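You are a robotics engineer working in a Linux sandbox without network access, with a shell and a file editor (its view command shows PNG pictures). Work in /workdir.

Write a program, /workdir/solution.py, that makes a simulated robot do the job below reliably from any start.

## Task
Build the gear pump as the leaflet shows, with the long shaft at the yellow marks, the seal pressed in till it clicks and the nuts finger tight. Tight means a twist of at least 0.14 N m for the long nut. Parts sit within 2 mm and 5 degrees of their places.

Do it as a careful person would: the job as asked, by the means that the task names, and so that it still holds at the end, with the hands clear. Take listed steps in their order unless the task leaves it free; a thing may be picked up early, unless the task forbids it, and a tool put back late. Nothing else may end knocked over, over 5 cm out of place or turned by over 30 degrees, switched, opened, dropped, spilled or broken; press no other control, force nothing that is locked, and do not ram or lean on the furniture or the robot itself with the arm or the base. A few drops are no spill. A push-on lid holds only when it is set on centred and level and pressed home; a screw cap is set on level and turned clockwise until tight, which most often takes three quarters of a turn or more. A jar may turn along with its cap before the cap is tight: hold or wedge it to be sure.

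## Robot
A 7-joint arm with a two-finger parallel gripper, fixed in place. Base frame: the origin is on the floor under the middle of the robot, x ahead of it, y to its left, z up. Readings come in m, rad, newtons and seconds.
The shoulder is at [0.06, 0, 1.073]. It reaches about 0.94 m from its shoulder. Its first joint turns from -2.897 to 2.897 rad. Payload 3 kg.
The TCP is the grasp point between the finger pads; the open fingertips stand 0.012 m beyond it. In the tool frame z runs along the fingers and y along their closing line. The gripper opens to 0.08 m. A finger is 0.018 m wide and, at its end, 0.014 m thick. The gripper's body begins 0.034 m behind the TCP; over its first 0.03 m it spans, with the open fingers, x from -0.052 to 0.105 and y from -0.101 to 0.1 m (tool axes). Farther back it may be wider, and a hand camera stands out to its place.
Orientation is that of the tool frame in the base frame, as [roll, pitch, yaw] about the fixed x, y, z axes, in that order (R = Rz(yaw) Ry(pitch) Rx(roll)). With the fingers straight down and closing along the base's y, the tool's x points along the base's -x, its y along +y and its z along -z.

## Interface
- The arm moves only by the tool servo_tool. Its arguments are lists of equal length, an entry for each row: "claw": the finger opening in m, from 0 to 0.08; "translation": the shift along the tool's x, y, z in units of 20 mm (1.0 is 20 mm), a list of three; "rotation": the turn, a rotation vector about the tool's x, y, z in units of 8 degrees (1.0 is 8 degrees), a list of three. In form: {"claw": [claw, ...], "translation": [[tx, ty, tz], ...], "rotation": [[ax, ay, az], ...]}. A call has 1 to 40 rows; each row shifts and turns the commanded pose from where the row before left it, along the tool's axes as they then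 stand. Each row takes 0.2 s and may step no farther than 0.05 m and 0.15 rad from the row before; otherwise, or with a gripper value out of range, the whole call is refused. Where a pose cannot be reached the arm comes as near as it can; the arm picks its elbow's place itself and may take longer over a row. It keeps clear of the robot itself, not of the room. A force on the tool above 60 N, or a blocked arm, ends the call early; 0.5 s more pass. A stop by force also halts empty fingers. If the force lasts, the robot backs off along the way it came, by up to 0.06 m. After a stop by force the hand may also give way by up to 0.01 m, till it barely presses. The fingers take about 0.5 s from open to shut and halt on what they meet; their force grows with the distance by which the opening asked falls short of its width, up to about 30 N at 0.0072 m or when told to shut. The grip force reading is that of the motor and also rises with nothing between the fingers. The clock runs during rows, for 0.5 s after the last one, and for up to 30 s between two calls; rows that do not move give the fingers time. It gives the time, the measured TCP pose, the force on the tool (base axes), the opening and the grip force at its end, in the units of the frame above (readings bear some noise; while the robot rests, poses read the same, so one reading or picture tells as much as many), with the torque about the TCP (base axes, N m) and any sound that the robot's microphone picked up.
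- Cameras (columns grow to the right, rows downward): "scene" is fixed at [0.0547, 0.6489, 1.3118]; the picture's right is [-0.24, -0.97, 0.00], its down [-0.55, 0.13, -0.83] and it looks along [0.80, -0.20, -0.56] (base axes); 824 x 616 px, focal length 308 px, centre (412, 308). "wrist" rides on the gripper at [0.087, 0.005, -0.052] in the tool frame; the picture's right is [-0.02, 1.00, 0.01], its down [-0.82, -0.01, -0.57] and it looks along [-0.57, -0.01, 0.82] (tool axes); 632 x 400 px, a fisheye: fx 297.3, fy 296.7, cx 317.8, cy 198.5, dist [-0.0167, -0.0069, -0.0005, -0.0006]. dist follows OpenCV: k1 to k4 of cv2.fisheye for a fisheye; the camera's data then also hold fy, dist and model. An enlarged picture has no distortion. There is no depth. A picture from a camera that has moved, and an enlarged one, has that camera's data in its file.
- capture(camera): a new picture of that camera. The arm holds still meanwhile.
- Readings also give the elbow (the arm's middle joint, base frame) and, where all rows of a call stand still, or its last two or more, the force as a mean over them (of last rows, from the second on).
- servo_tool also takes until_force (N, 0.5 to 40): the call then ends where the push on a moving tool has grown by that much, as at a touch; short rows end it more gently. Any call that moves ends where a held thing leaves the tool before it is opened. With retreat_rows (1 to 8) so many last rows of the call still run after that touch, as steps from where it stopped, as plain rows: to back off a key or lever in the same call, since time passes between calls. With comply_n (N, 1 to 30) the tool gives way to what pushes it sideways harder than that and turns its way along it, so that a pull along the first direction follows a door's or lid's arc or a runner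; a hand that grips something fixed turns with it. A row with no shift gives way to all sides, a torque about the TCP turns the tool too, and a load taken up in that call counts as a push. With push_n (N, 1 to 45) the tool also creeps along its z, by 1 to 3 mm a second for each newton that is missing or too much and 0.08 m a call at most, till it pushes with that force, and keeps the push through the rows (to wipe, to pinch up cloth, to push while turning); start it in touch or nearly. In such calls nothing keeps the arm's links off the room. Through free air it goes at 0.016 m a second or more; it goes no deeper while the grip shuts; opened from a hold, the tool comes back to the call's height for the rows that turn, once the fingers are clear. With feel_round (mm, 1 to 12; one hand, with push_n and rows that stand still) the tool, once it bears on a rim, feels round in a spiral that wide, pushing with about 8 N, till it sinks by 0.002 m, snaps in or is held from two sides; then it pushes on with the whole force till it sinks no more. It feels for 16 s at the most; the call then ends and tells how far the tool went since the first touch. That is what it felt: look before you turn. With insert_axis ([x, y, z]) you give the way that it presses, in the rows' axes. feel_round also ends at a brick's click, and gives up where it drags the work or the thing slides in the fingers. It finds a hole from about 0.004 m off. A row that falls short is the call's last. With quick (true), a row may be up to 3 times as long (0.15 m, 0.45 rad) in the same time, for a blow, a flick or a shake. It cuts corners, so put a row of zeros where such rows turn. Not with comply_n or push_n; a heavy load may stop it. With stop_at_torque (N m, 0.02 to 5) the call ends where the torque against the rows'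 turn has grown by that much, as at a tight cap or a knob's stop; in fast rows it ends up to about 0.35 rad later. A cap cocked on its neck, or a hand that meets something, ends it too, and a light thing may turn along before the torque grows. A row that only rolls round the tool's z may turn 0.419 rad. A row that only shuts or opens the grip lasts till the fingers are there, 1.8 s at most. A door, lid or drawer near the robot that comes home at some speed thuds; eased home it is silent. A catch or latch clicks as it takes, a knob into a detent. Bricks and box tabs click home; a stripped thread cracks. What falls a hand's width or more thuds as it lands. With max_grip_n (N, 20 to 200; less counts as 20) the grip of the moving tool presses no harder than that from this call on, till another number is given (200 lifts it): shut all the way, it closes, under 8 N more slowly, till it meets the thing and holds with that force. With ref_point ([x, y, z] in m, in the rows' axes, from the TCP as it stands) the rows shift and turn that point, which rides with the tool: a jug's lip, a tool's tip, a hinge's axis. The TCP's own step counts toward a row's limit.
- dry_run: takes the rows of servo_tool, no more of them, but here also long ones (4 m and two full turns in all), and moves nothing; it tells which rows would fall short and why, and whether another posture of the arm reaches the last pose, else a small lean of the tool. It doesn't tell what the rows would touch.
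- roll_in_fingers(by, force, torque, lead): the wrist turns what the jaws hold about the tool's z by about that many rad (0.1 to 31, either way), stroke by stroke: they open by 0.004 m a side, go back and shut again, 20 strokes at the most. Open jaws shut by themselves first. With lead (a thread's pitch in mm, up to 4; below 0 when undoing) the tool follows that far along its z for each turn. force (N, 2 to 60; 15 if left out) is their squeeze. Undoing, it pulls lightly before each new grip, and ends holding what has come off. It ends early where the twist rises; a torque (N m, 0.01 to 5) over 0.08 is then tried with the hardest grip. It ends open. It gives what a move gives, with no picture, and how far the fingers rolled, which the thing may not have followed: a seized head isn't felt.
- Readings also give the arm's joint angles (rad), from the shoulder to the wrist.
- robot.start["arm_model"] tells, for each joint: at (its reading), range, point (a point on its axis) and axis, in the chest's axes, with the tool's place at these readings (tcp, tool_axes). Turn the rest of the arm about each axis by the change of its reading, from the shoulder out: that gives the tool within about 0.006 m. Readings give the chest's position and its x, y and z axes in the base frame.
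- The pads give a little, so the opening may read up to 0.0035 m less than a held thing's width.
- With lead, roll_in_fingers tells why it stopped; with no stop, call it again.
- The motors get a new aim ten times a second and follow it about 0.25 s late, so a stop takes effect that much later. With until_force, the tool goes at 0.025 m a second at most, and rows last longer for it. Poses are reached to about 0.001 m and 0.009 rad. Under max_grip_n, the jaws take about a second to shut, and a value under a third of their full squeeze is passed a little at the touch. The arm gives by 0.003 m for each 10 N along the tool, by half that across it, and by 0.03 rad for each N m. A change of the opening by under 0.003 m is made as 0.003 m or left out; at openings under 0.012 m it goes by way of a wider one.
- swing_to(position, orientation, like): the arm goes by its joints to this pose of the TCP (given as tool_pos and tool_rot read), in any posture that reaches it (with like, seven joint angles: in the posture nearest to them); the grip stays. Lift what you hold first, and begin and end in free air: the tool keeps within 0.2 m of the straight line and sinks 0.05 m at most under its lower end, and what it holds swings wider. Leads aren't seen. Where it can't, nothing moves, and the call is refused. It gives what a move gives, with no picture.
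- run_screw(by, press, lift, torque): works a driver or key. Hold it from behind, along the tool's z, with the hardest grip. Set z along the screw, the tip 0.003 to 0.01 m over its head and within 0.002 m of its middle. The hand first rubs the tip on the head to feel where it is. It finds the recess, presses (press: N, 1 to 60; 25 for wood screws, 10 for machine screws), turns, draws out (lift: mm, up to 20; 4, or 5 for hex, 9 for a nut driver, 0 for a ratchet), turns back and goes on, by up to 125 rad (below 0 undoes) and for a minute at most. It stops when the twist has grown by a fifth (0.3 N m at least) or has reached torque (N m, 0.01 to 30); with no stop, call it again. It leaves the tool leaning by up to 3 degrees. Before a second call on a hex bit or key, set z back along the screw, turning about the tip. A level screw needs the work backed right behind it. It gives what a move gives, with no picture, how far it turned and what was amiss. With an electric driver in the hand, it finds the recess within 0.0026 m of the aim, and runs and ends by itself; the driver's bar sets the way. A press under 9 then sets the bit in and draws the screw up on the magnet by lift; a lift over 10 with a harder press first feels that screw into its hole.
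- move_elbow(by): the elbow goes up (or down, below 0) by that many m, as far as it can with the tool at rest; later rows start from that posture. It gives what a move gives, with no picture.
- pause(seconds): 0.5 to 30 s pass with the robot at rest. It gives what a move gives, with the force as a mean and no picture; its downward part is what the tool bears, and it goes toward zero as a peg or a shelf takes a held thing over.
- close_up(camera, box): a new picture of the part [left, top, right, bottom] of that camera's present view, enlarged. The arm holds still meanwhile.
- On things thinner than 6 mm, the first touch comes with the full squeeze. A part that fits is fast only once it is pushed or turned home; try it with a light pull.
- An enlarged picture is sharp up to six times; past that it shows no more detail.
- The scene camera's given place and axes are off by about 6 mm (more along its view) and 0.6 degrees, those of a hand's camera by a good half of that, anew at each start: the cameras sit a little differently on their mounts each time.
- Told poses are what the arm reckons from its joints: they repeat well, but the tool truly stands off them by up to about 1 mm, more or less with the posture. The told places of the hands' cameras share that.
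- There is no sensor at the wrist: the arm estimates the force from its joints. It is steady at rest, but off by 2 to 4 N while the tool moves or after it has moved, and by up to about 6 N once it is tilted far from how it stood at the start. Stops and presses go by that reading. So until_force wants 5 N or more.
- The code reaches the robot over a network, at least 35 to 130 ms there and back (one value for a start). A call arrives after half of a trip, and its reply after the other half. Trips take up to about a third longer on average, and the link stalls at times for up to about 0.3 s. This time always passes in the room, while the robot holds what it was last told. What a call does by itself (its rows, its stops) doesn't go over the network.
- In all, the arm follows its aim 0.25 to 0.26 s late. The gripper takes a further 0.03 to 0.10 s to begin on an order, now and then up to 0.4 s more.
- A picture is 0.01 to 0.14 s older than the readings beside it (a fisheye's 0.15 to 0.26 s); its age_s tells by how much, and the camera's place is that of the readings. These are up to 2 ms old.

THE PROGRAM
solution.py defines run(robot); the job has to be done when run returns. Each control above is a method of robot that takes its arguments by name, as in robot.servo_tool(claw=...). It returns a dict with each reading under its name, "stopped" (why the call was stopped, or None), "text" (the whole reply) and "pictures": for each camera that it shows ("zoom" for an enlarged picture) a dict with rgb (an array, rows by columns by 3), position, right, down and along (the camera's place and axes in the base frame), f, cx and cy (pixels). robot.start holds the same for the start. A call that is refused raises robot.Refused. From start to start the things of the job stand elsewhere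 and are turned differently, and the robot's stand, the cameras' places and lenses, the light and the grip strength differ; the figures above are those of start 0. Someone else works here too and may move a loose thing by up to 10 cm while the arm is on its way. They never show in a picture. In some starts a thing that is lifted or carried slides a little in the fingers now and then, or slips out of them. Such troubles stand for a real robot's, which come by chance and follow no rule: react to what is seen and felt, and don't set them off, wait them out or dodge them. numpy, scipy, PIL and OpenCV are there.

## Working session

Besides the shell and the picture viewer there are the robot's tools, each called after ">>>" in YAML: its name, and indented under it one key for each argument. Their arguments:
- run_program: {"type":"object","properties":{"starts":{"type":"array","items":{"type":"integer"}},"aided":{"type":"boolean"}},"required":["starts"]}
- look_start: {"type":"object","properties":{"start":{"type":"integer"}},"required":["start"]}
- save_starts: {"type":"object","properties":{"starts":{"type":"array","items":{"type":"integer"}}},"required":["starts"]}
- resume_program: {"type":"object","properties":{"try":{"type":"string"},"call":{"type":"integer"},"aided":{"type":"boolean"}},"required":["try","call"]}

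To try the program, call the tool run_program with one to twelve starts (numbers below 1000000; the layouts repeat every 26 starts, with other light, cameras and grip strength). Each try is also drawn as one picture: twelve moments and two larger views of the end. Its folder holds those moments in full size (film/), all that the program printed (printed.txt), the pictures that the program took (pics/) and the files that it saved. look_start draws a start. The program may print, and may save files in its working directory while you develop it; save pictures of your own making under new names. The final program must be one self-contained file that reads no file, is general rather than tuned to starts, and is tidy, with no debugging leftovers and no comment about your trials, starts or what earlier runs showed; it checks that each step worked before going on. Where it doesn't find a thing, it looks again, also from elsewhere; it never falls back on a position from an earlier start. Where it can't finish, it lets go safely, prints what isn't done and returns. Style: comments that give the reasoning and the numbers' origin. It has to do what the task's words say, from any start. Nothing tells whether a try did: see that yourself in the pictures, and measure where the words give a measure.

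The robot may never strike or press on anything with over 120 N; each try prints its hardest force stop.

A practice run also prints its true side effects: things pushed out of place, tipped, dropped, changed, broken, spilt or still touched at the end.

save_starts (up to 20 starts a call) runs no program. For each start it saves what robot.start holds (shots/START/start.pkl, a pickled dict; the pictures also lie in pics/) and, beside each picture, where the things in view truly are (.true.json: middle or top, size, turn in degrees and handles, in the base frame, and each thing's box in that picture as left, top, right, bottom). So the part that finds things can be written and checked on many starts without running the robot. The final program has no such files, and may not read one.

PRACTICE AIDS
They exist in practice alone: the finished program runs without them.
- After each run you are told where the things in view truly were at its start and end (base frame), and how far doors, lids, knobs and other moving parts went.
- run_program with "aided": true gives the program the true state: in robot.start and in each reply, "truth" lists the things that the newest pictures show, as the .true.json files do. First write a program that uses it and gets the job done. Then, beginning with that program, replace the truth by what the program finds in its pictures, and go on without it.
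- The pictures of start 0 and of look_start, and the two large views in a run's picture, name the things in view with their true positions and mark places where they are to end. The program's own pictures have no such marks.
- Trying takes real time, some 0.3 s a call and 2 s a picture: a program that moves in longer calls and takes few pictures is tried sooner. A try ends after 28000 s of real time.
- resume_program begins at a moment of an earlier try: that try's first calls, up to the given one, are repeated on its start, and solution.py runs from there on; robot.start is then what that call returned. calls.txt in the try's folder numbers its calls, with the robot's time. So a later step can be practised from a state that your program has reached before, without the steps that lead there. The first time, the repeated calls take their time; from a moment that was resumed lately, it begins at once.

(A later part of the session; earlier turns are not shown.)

>>> run_program:
  starts: [104,105,106,107,108,110,111,112,113,114,115,116]
  aided: true

```text
start 104: the program ran to its end; ended at 61 s after 62 calls; force stops 0; side effects: none; picture: runs/008_start104/film.png
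truly, at the start (base frame, m): drive gear middle [0.784, 0.354, 0.79], turned -50.0 degrees; idler gear middle [0.821, 0.31, 0.779], turned -50.0 degrees; journal bush middle [0.694, 0.168, 0.757], turned -76.0 degrees; dowel pin middle [0.853, 0.239, 0.774], turned 159.0 degrees; side plate middle [0.572, 0.617, 0.76], turned -50.0 degrees; journal bush middle [0.642, 0.135, 0.757], turned -178.0 degrees; dowel pin middle [0.895, 0.221, 0.774], turned 91.0 degrees; side plate middle [0.483, 0.725, 0.76], turned -50.0 degrees; gear housing middle [0.374, 0.648, 0.76], turned -27.0 degrees; pump front cover middle [0.493, 0.434, 0.761], turned -61.0 degrees; thick washer middle [0.324, 0.611, 0.76], turned 121.0 degrees; thick washer middle [0.357, 0.572, 0.76], turned -68.0 degrees; thick washer middle [0.39, 0.533, 0.76], turned -56.0 degrees; thick washer middle [0.424, 0.493, 0.76], turned 108.0 degrees; shaft seal middle [0.782, 0.26, 0.755], turned 153.0 degrees; long nut middle [0.55, 0.26, 0.757], turned 144.0 degrees
truly, at the end (base frame, m): drive gear middle [0.784, 0.354, 0.79], turned -50.0 degrees; idler gear middle [0.821, 0.31, 0.779], turned -50.0 degrees; journal bush middle [0.694, 0.168, 0.757], turned -76.0 degrees; dowel pin middle [0.853, 0.239, 0.774], turned 159.0 degrees; side plate middle [0.572, 0.617, 0.76], turned -50.0 degrees; journal bush middle [0.642, 0.135, 0.757], turned -178.0 degrees; dowel pin middle [0.895, 0.221, 0.774], turned 91.0 degrees; side plate middle [0.483, 0.725, 0.76], turned -50.0 degrees; gear housing middle [0.374, 0.648, 0.76], turned -27.0 degrees; pump front cover middle [0.493, 0.434, 0.761], turned -61.0 degrees; thick washer middle [0.324, 0.611, 0.76], turned 121.0 degrees; thick washer middle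 [0.357, 0.572, 0.76], turned -68.0 degrees; thick washer middle [0.39, 0.533, 0.76], turned -56.0 degrees; thick washer middle [0.424, 0.493, 0.76], turned 108.0 degrees; shaft seal middle [0.782, 0.26, 0.755], turned 153.0 degrees; long nut middle [0.55, 0.26, 0.757], turned 144.0 degrees

start 105: the program ran to its end; ended at 66 s after 62 calls; force stops 0; side effects: none; picture: runs/008_start105/film.png
truly, at the start (base frame, m): drive gear middle [0.654, 0.39, 0.78], turned -39.0 degrees; idler gear middle [0.699, 0.353, 0.768], turned -39.0 degrees; journal bush middle [0.512, 0.273, 0.747], turned 86.0 degrees; dowel pin middle [0.744, 0.317, 0.764], turned 100.0 degrees; side plate middle [0.396, 0.608, 0.75], turned -39.0 degrees; journal bush middle [0.512, 0.354, 0.747], turned 27.0 degrees; dowel pin middle [0.788, 0.28, 0.764], turned 145.0 degrees; side plate middle [0.288, 0.696, 0.75], turned -39.0 degrees; gear housing middle [0.32, 0.36, 0.75], turned 66.0 degrees; pump front cover middle [0.146, 0.482, 0.751], turned 106.0 degrees; thick washer middle [0.152, 0.554, 0.75], turned -55.0 degrees; thick washer middle [0.192, 0.523, 0.75], turned -32.0 degrees; thick washer middle [0.233, 0.49, 0.75], turned 137.0 degrees; thick washer middle [0.273, 0.455, 0.75], turned 126.0 degrees; shaft seal middle [0.751, 0.202, 0.745], turned -22.0 degrees; long nut middle [0.521, 0.234, 0.747], turned 87.0 degrees
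truly, at the end (base frame, m): drive gear middle [0.654, 0.39, 0.78], turned -39.0 degrees; idler gear middle [0.699, 0.353, 0.768], turned -39.0 degrees; journal bush middle [0.512, 0.273, 0.747], turned 86.0 degrees; dowel pin middle [0.744, 0.317, 0.764], turned 100.0 degrees; side plate middle [0.396, 0.608, 0.75], turned -39.0 degrees; journal bush middle [0.512, 0.354, 0.747], turned 27.0 degrees; dowel pin middle [0.788, 0.28, 0.764], turned 145.0 degrees; side plate middle [0.288, 0.696, 0.75], turned -39.0 degrees; gear housing middle [0.32, 0.36, 0.75], turned 66.0 degrees; pump front cover middle [0.146, 0.482, 0.751], turned 106.0 degrees; thick washer middle [0.152, 0.554, 0.75], turned -55.0 degrees; thick washer middle [0.192, 0.523, 0.75], turned -32.0 degrees; thick washer middle [0.233, 0.49, 0.75], turned 137.0 degrees; thick washer middle [0.273, 0.455, 0.75], turned 126.0 degrees; shaft seal middle [0.751, 0.202, 0.745], turned -22.0 degrees; long nut middle [0.521, 0.234, 0.747], turned 87.0 degrees

start 106: the program ran to its end; ended at 60 s after 59 calls; force stops 0; side effects: none; picture: runs/008_start106/film.png
truly, at the start (base frame, m): drive gear middle [0.758, 0.246, 0.786], turned -41.0 degrees; idler gear middle [0.8, 0.209, 0.775], turned -41.0 degrees; journal bush middle [0.703, 0.011, 0.753], turned 153.0 degrees; dowel pin middle [0.842, 0.172, 0.77], turned -120.0 degrees; side plate middle [0.515, 0.467, 0.757], turned -41.0 degrees; journal bush middle [0.55, 0.231, 0.753], turned -50.0 degrees; dowel pin middle [0.884, 0.135, 0.77], turned 16.0 degrees; side plate middle [0.414, 0.557, 0.757], turned -41.0 degrees; gear housing middle [0.428, 0.217, 0.757], turned -24.0 degrees; pump front cover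 middle [0.316, 0.582, 0.756], turned 54.0 degrees; thick washer middle [0.278, 0.425, 0.757], turned 126.0 degrees; thick washer middle [0.316, 0.391, 0.757], turned -26.0 degrees; thick washer middle [0.352, 0.358, 0.757], turned 148.0 degrees; thick washer middle [0.391, 0.324, 0.757], turned -42.0 degrees; shaft seal middle [0.817, 0.043, 0.752], turned 172.0 degrees; long nut middle [0.621, 0.158, 0.754], turned 174.0 degrees
truly, at the end (base frame, m): drive gear middle [0.758, 0.246, 0.786], turned -41.0 degrees; idler gear middle [0.8, 0.209, 0.775], turned -41.0 degrees; journal bush middle [0.703, 0.011, 0.753], turned 153.0 degrees; dowel pin middle [0.842, 0.172, 0.77], turned -120.0 degrees; side plate middle [0.515, 0.467, 0.757], turned -41.0 degrees; journal bush middle [0.55, 0.231, 0.753], turned -50.0 degrees; dowel pin middle [0.884, 0.135, 0.77], turned 16.0 degrees; side plate middle [0.414, 0.557, 0.757], turned -41.0 degrees; gear housing middle [0.428, 0.217, 0.757], turned -24.0 degrees; pump front cover middle [0.316, 0.582, 0.756], turned 54.0 degrees; thick washer middle [0.278, 0.425, 0.757], turned 126.0 degrees; thick washer middle [0.316, 0.391, 0.757], turned -26.0 degrees; thick washer middle [0.352, 0.358, 0.757], turned 148.0 degrees; thick washer middle [0.391, 0.324, 0.757], turned -42.0 degrees; shaft seal middle [0.817, 0.043, 0.752], turned 172.0 degrees; long nut middle [0.621, 0.158, 0.754], turned 174.0 degrees

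start 107: the program ran to its end; ended at 63 s after 62 calls; force stops 0; side effects: none; picture: runs/008_start107/film.png
truly, at the start (base frame, m): drive gear middle [0.694, 0.289, 0.792], turned -48.0 degrees; idler gear middle [0.73, 0.249, 0.781], turned -48.0 degrees; journal bush middle [0.459, 0.207, 0.761], turned 61.0 degrees; dowel pin middle [0.771, 0.231, 0.777], turned -61.0 degrees; side plate middle [0.485, 0.527, 0.764], turned -48.0 degrees; journal bush middle [0.711, 0.03, 0.761], turned -56.0 degrees; dowel pin middle [0.803, 0.168, 0.777], turned 107.0 degrees; side plate middle [0.398, 0.624, 0.764], turned -48.0 degrees; gear housing middle [0.138, 0.544, 0.756], turned -104.0 degrees; pump front cover middle [0.391, 0.303, 0.765], turned 161.0 degrees; thick washer middle [0.252, 0.512, 0.764], turned -57.0 degrees; thick washer middle [0.286, 0.475, 0.764], turned -38.0 degrees; thick washer middle [0.318, 0.44, 0.764], turned -31.0 degrees; thick washer middle [0.351, 0.403, 0.764], turned -30.0 degrees; shaft seal middle [0.69, 0.176, 0.759], turned -39.0 degrees; long nut middle [0.497, 0.231, 0.761], turned -46.0 degrees
truly, at the end (base frame, m): drive gear middle [0.694, 0.289, 0.792], turned -48.0 degrees; idler gear middle [0.73, 0.249, 0.781], turned -48.0 degrees; journal bush middle [0.459, 0.207, 0.761], turned 61.0 degrees; dowel pin middle [0.771, 0.231, 0.777], turned -61.0 degrees; side plate middle [0.485, 0.527, 0.764], turned -48.0 degrees; journal bush middle [0.711, 0.03, 0.761], turned -56.0 degrees; dowel pin middle [0.803, 0.168, 0.777], turned 107.0 degrees; side plate middle [0.398, 0.624, 0.764], turned -48.0 degrees; gear housing middle [0.138, 0.544, 0.756], turned -104.0 degrees; pump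 front cover middle [0.391, 0.303, 0.765], turned 161.0 degrees; thick washer middle [0.252, 0.512, 0.764], turned -57.0 degrees; thick washer middle [0.286, 0.475, 0.764], turned -38.0 degrees; thick washer middle [0.318, 0.44, 0.764], turned -31.0 degrees; thick washer middle [0.351, 0.403, 0.764], turned -30.0 degrees; shaft seal middle [0.69, 0.176, 0.759], turned -39.0 degrees; long nut middle [0.497, 0.231, 0.761], turned -46.0 degrees

start 108: the program ran to its end; ended at 66 s after 62 calls; force stops 0; side effects: none; picture: runs/008_start108/film.png
truly, at the start (base frame, m): drive gear middle [0.828, 0.257, 0.792], turned -51.0 degrees; idler gear middle [0.833, 0.129, 0.779], turned 176.0 degrees; journal bush middle [0.537, 0.357, 0.759], turned -163.0 degrees; dowel pin middle [0.879, 0.156, 0.776], turned 114.0 degrees; side plate middle [0.622, 0.519, 0.763], turned -51.0 degrees; journal bush middle [0.721, 0.176, 0.759], turned 94.0 degrees; dowel pin middle [0.936, 0.123, 0.776], turned -121.0 degrees; side plate middle [0.536, 0.627, 0.763], turned -51.0 degrees; gear housing middle [0.456, 0.521, 0.763], turned -61.0 degrees; pump front cover middle [0.315, 0.542, 0.764], turned 147.0 degrees; thick washer middle [0.377, 0.517, 0.763], turned -51.0 degrees; thick washer middle [0.407, 0.477, 0.763], turned 126.0 degrees; thick washer middle [0.443, 0.438, 0.763], turned -61.0 degrees; thick washer middle [0.474, 0.396, 0.763], turned 112.0 degrees; shaft seal middle [0.879, 0.079, 0.758], turned -126.0 degrees; long nut middle [0.751, 0.211, 0.76], turned 147.0 degrees
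truly, at the end (base frame, m): drive gear middle [0.828, 0.257, 0.792], turned -51.0 degrees; idler gear middle [0.833, 0.129, 0.779], turned 176.0 degrees; journal bush middle [0.537, 0.357, 0.759], turned -163.0 degrees; dowel pin middle [0.879, 0.156, 0.776], turned 114.0 degrees; side plate middle [0.622, 0.519, 0.763], turned -51.0 degrees; journal bush middle [0.721, 0.176, 0.759], turned 94.0 degrees; dowel pin middle [0.936, 0.123, 0.776], turned -121.0 degrees; side plate middle [0.536, 0.627, 0.763], turned -51.0 degrees; gear housing middle [0.456, 0.521, 0.763], turned -61.0 degrees; pump front cover middle [0.315, 0.542, 0.764], turned 147.0 degrees; thick washer middle [0.377, 0.517, 0.763], turned -51.0 degrees; thick washer middle [0.407, 0.477, 0.763], turned 126.0 degrees; thick washer middle [0.443, 0.438, 0.763], turned -61.0 degrees; thick washer middle [0.474, 0.396, 0.763], turned 112.0 degrees; shaft seal middle [0.879, 0.079, 0.758], turned -126.0 degrees; long nut middle [0.751, 0.211, 0.76], turned 147.0 degrees

start 110: the program ran to its end; ended at 64 s after 62 calls; force stops 0; side effects: none; picture: runs/008_start110/film.png
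truly, at the start (base frame, m): drive gear middle [0.708, 0.276, 0.794], turned -48.0 degrees; idler gear middle [0.745, 0.234, 0.783], turned -48.0 degrees; journal bush middle [0.56, 0.255, 0.762], turned 80.0 degrees; dowel pin middle [0.782, 0.193, 0.778], turned -57.0 degrees; side plate middle [0.494, 0.52, 0.765], turned -48.0 degrees; journal bush middle [0.439, 0.264, 0.762], turned -26.0 degrees; dowel pin middle [0.798, 0.144, 0.778], turned -106.0 degrees; side plate middle [0.404, 0.62, 0.765], turned -48.0 degrees; gear housing middle [0.386, 0.454, 0.765], turned 140.0 degrees; pump front cover middle [0.36, 0.274, 0.764], turned 26.0 degrees; thick washer middle [0.255, 0.506, 0.765], turned -30.0 degrees; thick washer middle [0.289, 0.467, 0.765], turned 136.0 degrees; thick washer middle [0.322, 0.43, 0.765], turned 150.0 degrees; thick washer middle [0.355, 0.394, 0.765], turned -32.0 degrees; shaft seal middle [0.698, 0.138, 0.76], turned -31.0 degrees; long nut middle [0.529, 0.124, 0.762], turned 177.0 degrees
truly, at the end (base frame, m): drive gear middle [0.708, 0.276, 0.794], turned -48.0 degrees; idler gear middle [0.745, 0.234, 0.783], turned -48.0 degrees; journal bush middle [0.56, 0.255, 0.762], turned 80.0 degrees; dowel pin middle [0.782, 0.193, 0.778], turned -57.0 degrees; side plate middle [0.494, 0.52, 0.765], turned -48.0 degrees; journal bush middle [0.439, 0.264, 0.762], turned -26.0 degrees; dowel pin middle [0.798, 0.144, 0.778], turned -106.0 degrees; side plate middle [0.404, 0.62, 0.765], turned -48.0 degrees; gear housing middle [0.386, 0.454, 0.765], turned 140.0 degrees; pump front cover middle [0.36, 0.274, 0.764], turned 26.0 degrees; thick washer middle [0.255, 0.506, 0.765], turned -30.0 degrees; thick washer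 middle [0.289, 0.467, 0.765], turned 136.0 degrees; thick washer middle [0.322, 0.43, 0.765], turned 150.0 degrees; thick washer middle [0.355, 0.394, 0.765], turned -32.0 degrees; shaft seal middle [0.698, 0.138, 0.76], turned -31.0 degrees; long nut middle [0.529, 0.124, 0.762], turned 177.0 degrees

start 111: the program ran to its end; ended at 64 s after 62 calls; force stops 0; side effects: none; picture: runs/008_start111/film.png
truly, at the start (base frame, m): drive gear middle [0.831, 0.235, 0.795], turned -51.0 degrees; idler gear middle [0.866, 0.191, 0.784], turned -51.0 degrees; journal bush middle [0.79, 0.043, 0.762], turned 43.0 degrees; dowel pin middle [0.902, 0.147, 0.779], turned -91.0 degrees; side plate middle [0.627, 0.494, 0.765], turned -51.0 degrees; journal bush middle [0.842, 0.091, 0.762], turned -123.0 degrees; dowel pin middle [0.914, 0.094, 0.779], turned 109.0 degrees; side plate middle [0.542, 0.6, 0.765], turned -51.0 degrees; gear housing middle [0.52, 0.443, 0.765], turned 114.0 degrees; pump front cover middle [0.397, 0.383, 0.766], turned 155.0 degrees; thick washer middle [0.385, 0.492, 0.765], turned 120.0 degrees; thick washer middle [0.417, 0.452, 0.765], turned 127.0 degrees; thick washer middle [0.449, 0.413, 0.765], turned -40.0 degrees; thick washer middle [0.48, 0.374, 0.765], turned -57.0 degrees; shaft seal middle [0.837, 0.036, 0.761], turned 115.0 degrees; long nut middle [0.66, 0.156, 0.763], turned 48.0 degrees
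truly, at the end (base frame, m): drive gear middle [0.831, 0.235, 0.795], turned -51.0 degrees; idler gear middle [0.866, 0.191, 0.784], turned -51.0 degrees; journal bush middle [0.79, 0.043, 0.762], turned 43.0 degrees; dowel pin middle [0.902, 0.147, 0.779], turned -91.0 degrees; side plate middle [0.627, 0.494, 0.765], turned -51.0 degrees; journal bush middle [0.842, 0.091, 0.762], turned -123.0 degrees; dowel pin middle [0.914, 0.094, 0.779], turned 109.0 degrees; side plate middle [0.542, 0.6, 0.765], turned -51.0 degrees; gear housing middle [0.52, 0.443, 0.765], turned 114.0 degrees; pump front cover middle [0.397, 0.383, 0.766], turned 155.0 degrees; thick washer middle [0.385, 0.492, 0.765], turned 120.0 degrees; thick washer middle [0.417, 0.452, 0.765], turned 127.0 degrees; thick washer middle [0.449, 0.413, 0.765], turned -40.0 degrees; thick washer middle [0.48, 0.374, 0.765], turned -57.0 degrees; shaft seal middle [0.837, 0.036, 0.761], turned 115.0 degrees; long nut middle [0.66, 0.156, 0.763], turned 48.0 degrees

start 112: the program ran to its end; ended at 58 s after 59 calls; force stops 0; side effects: none; picture: runs/008_start112/film.png
truly, at the start (base frame, m): drive gear middle [0.844, 0.209, 0.78], turned -52.0 degrees; idler gear middle [0.877, 0.166, 0.769], turned -52.0 degrees; journal bush middle [0.655, 0.086, 0.749], turned -169.0 degrees; dowel pin middle [0.911, 0.124, 0.765], turned -107.0 degrees; side plate middle [0.652, 0.463, 0.752], turned -52.0 degrees; journal bush middle [0.612, 0.272, 0.749], turned 58.0 degrees; dowel pin middle [0.918, 0.084, 0.765], turned -44.0 degrees; side plate middle [0.571, 0.566, 0.752], turned -52.0 degrees; gear housing middle [0.589, 0.149, 0.752], turned 158.0 degrees; pump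 front cover middle [0.329, 0.501, 0.75], turned -144.0 degrees; thick washer middle [0.417, 0.463, 0.752], turned -44.0 degrees; thick washer middle [0.448, 0.427, 0.752], turned -60.0 degrees; thick washer middle [0.476, 0.388, 0.752], turned 126.0 degrees; thick washer middle [0.507, 0.348, 0.752], turned -54.0 degrees; shaft seal middle [0.845, 0.009, 0.747], turned -141.0 degrees; long nut middle [0.671, 0.132, 0.749], turned 133.0 degrees
truly, at the end (base frame, m): drive gear middle [0.844, 0.209, 0.78], turned -52.0 degrees; idler gear middle [0.877, 0.166, 0.769], turned -52.0 degrees; journal bush middle [0.655, 0.086, 0.749], turned -169.0 degrees; dowel pin middle [0.911, 0.124, 0.765], turned -107.0 degrees; side plate middle [0.652, 0.463, 0.752], turned -52.0 degrees; journal bush middle [0.612, 0.272, 0.749], turned 58.0 degrees; dowel pin middle [0.918, 0.084, 0.765], turned -44.0 degrees; side plate middle [0.571, 0.566, 0.752], turned -52.0 degrees; gear housing middle [0.589, 0.149, 0.752], turned 158.0 degrees; pump front cover middle [0.329, 0.501, 0.75], turned -144.0 degrees; shaft seal middle [0.845, 0.009, 0.747], turned -141.0 degrees; long nut middle [0.671, 0.132, 0.749], turned 133.0 degrees; long nut middle [0.653, 0.032, 0.741], turned -151.0 degrees; long nut middle [0.747, -0.043, 0.749], turned -34.0 degrees; long nut middle [0.801, -0.055, 0.749], turned -4.0 degrees; gear pump board middle [0.679, 0.275, 0.747], turned -52.0 degrees

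start 113: the program ran to its end; ended at 64 s after 59 calls; force stops 0; side effects: none; picture: runs/008_start113/film.png
truly, at the start (base frame, m): drive gear middle [0.724, 0.432, 0.781], turned -42.0 degrees; idler gear middle [0.767, 0.394, 0.77], turned -42.0 degrees; journal bush middle [0.785, 0.28, 0.748], turned 99.0 degrees; dowel pin middle [0.787, 0.35, 0.765], turned 132.0 degrees; side plate middle [0.477, 0.66, 0.751], turned -42.0 degrees; journal bush middle [0.514, 0.426, 0.748], turned 35.0 degrees; side plate middle [0.373, 0.752, 0.751], turned -42.0 degrees; gear housing middle [0.413, 0.577, 0.751], turned -46.0 degrees; pump front cover middle [0.375, 0.413, 0.752], turned -98.0 degrees; thick washer middle [0.232, 0.619, 0.751], turned 152.0 degrees; thick washer middle [0.271, 0.583, 0.751], turned -26.0 degrees; thick washer middle [0.309, 0.548, 0.751], turned 111.0 degrees; thick washer middle [0.349, 0.515, 0.751], turned -26.0 degrees; shaft seal middle [0.739, 0.293, 0.746], turned 74.0 degrees; long nut middle [0.587, 0.247, 0.748], turned -88.0 degrees; long nut middle [0.673, 0.318, 0.748], turned 11.0 degrees
truly, at the end (base frame, m): drive gear middle [0.724, 0.432, 0.781], turned -42.0 degrees; idler gear middle [0.767, 0.394, 0.77], turned -42.0 degrees; journal bush middle [0.785, 0.28, 0.748], turned 99.0 degrees; dowel pin middle [0.787, 0.35, 0.765], turned 132.0 degrees; side plate middle [0.477, 0.66, 0.751], turned -42.0 degrees; journal bush middle [0.514, 0.426, 0.748], turned 35.0 degrees; dowel pin middle [0.853, 0.317, 0.765], turned 33.0 degrees; side plate middle [0.373, 0.752, 0.751], turned -42.0 degrees; gear housing middle [0.413, 0.577, 0.751], turned -46.0 degrees; pump front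 cover middle [0.375, 0.413, 0.752], turned -98.0 degrees; thick washer middle [0.232, 0.619, 0.751], turned 152.0 degrees; thick washer middle [0.271, 0.583, 0.751], turned -26.0 degrees; thick washer middle [0.309, 0.548, 0.751], turned 111.0 degrees; thick washer middle [0.349, 0.515, 0.751], turned -26.0 degrees; shaft seal middle [0.739, 0.293, 0.746], turned 74.0 degrees; long nut middle [0.587, 0.247, 0.748], turned -88.0 degrees

start 114: the program ran to its end; ended at 59 s after 62 calls; force stops 0; side effects: none; picture: runs/008_start114/film.png
truly, at the start (base frame, m): drive gear middle [0.785, 0.301, 0.79], turned -52.0 degrees; idler gear middle [0.82, 0.257, 0.779], turned -52.0 degrees; journal bush middle [0.431, 0.383, 0.757], turned 159.0 degrees; dowel pin middle [0.855, 0.212, 0.774], turned -52.0 degrees; side plate middle [0.585, 0.564, 0.761], turned -52.0 degrees; journal bush middle [0.714, 0.515, 0.75], turned 47.0 degrees; dowel pin middle [0.879, 0.146, 0.774], turned 49.0 degrees; side plate middle [0.501, 0.671, 0.761], turned -52.0 degrees; gear housing middle [0.297, 0.592, 0.761], turned 65.0 degrees; pump front cover middle [0.52, 0.282, 0.762], turned -162.0 degrees; thick washer middle [0.342, 0.565, 0.761], turned 116.0 degrees; thick washer middle [0.375, 0.526, 0.761], turned -59.0 degrees; thick washer middle [0.404, 0.486, 0.761], turned -68.0 degrees; thick washer middle [0.435, 0.446, 0.761], turned 126.0 degrees; shaft seal middle [0.895, 0.097, 0.756], turned 107.0 degrees; long nut middle [0.634, 0.168, 0.758], turned 52.0 degrees
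truly, at the end (base frame, m): drive gear middle [0.785, 0.301, 0.79], turned -52.0 degrees; idler gear middle [0.82, 0.257, 0.779], turned -52.0 degrees; dowel pin middle [0.855, 0.212, 0.774], turned -52.0 degrees; side plate middle [0.585, 0.564, 0.761], turned -52.0 degrees; journal bush middle [0.714, 0.515, 0.75], turned 47.0 degrees; dowel pin middle [0.879, 0.146, 0.774], turned 49.0 degrees; side plate middle [0.501, 0.671, 0.761], turned -52.0 degrees; gear housing middle [0.297, 0.592, 0.761], turned 65.0 degrees; pump front cover middle [0.52, 0.282, 0.762], turned -162.0 degrees; thick washer middle [0.342, 0.565, 0.761], turned 116.0 degrees; thick washer middle [0.375, 0.526, 0.761], turned -59.0 degrees; thick washer middle [0.404, 0.486, 0.761], turned -68.0 degrees; thick washer middle [0.435, 0.446, 0.761], turned 126.0 degrees; shaft seal middle [0.895, 0.097, 0.756], turned 107.0 degrees; long nut middle [0.634, 0.168, 0.758], turned 52.0 degrees; long nut middle [0.686, 0.097, 0.758], turned 131.0 degrees

start 115: the program ran to its end; ended at 59 s after 62 calls; force stops 0; side effects: none; picture: runs/008_start115/film.png
truly, at the start (base frame, m): drive gear middle [0.806, 0.28, 0.792], turned -52.0 degrees; idler gear middle [0.841, 0.235, 0.78], turned -52.0 degrees; journal bush middle [0.714, 0.056, 0.759], turned 77.0 degrees; dowel pin middle [0.877, 0.19, 0.776], turned 138.0 degrees; side plate middle [0.604, 0.546, 0.762], turned -52.0 degrees; journal bush middle [0.871, 0.102, 0.759], turned 130.0 degrees; dowel pin middle [0.912, 0.145, 0.776], turned 7.0 degrees; side plate middle [0.519, 0.655, 0.762], turned -52.0 degrees; gear housing middle [0.525, 0.313, 0.762], turned 32.0 degrees; pump front cover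 middle [0.409, 0.665, 0.763], turned 43.0 degrees; thick washer middle [0.359, 0.549, 0.762], turned -75.0 degrees; thick washer middle [0.39, 0.509, 0.762], turned 105.0 degrees; thick washer middle [0.421, 0.469, 0.762], turned -52.0 degrees; thick washer middle [0.452, 0.428, 0.762], turned -39.0 degrees; shaft seal middle [0.85, 0.071, 0.757], turned -176.0 degrees; long nut middle [0.609, 0.165, 0.759], turned -66.0 degrees
truly, at the end (base frame, m): drive gear middle [0.806, 0.28, 0.792], turned -52.0 degrees; idler gear middle [0.841, 0.235, 0.78], turned -52.0 degrees; journal bush middle [0.714, 0.056, 0.759], turned 77.0 degrees; dowel pin middle [0.877, 0.19, 0.776], turned 138.0 degrees; side plate middle [0.604, 0.546, 0.762], turned -52.0 degrees; journal bush middle [0.871, 0.102, 0.759], turned 130.0 degrees; dowel pin middle [0.912, 0.145, 0.776], turned 7.0 degrees; side plate middle [0.519, 0.655, 0.762], turned -52.0 degrees; gear housing middle [0.525, 0.313, 0.762], turned 32.0 degrees; pump front cover middle [0.409, 0.665, 0.763], turned 43.0 degrees; thick washer middle [0.359, 0.549, 0.762], turned -75.0 degrees; thick washer middle [0.39, 0.509, 0.762], turned 105.0 degrees; thick washer middle [0.421, 0.469, 0.762], turned -52.0 degrees; thick washer middle [0.452, 0.428, 0.762], turned -39.0 degrees; shaft seal middle [0.85, 0.071, 0.757], turned -176.0 degrees; long nut middle [0.609, 0.165, 0.759], turned -66.0 degrees

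start 116: the program ran to its end; ended at 62 s after 62 calls; force stops 0; side effects: none; picture: runs/008_start116/film.png
truly, at the start (base frame, m): drive gear middle [0.779, 0.16, 0.787], turned -50.0 degrees; idler gear middle [0.814, 0.118, 0.777], turned -50.0 degrees; journal bush middle [0.572, 0.237, 0.756], turned -123.0 degrees; dowel pin middle [0.849, 0.076, 0.772], turned 70.0 degrees; side plate middle [0.58, 0.407, 0.759], turned -50.0 degrees; dowel pin middle [0.89, 0.011, 0.772], turned -77.0 degrees; side plate middle [0.496, 0.509, 0.759], turned -50.0 degrees; gear housing middle [0.583, 0.123, 0.759], turned -2.0 degrees; pump front cover middle [0.361, 0.484, 0.76], turned -143.0 degrees; thick washer middle [0.346, 0.401, 0.759], turned -52.0 degrees; thick washer middle [0.378, 0.365, 0.759], turned 121.0 degrees; thick washer middle [0.407, 0.327, 0.759], turned 148.0 degrees; thick washer middle [0.44, 0.291, 0.759], turned 119.0 degrees; shaft seal middle [0.799, -0.043, 0.754], turned -115.0 degrees; long nut middle [0.609, 0.009, 0.756], turned -159.0 degrees; long nut middle [0.742, 0.034, 0.756], turned 133.0 degrees
truly, at the end (base frame, m): drive gear middle [0.779, 0.16, 0.787], turned -50.0 degrees; idler gear middle [0.814, 0.118, 0.777], turned -50.0 degrees; journal bush middle [0.572, 0.237, 0.756], turned -123.0 degrees; dowel pin middle [0.849, 0.076, 0.772], turned 70.0 degrees; side plate middle [0.58, 0.407, 0.759], turned -50.0 degrees; journal bush middle [0.873, 0.092, 0.756], turned -43.0 degrees; dowel pin middle [0.89, 0.011, 0.772], turned -77.0 degrees; side plate middle [0.496, 0.509, 0.759], turned -50.0 degrees; gear housing middle [0.583, 0.123, 0.759], turned -2.0 degrees; pump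 front cover middle [0.361, 0.484, 0.76], turned -143.0 degrees; shaft seal middle [0.799, -0.043, 0.754], turned -115.0 degrees; long nut middle [0.609, 0.009, 0.756], turned -159.0 degrees; long nut middle [0.742, 0.034, 0.756], turned 133.0 degrees; long nut middle [0.685, -0.029, 0.756], turned 4.0 degrees; long nut middle [0.768, -0.133, 0.756], turned 46.0 degrees; gear pump board middle [0.613, 0.221, 0.755], turned -50.0 degrees
```

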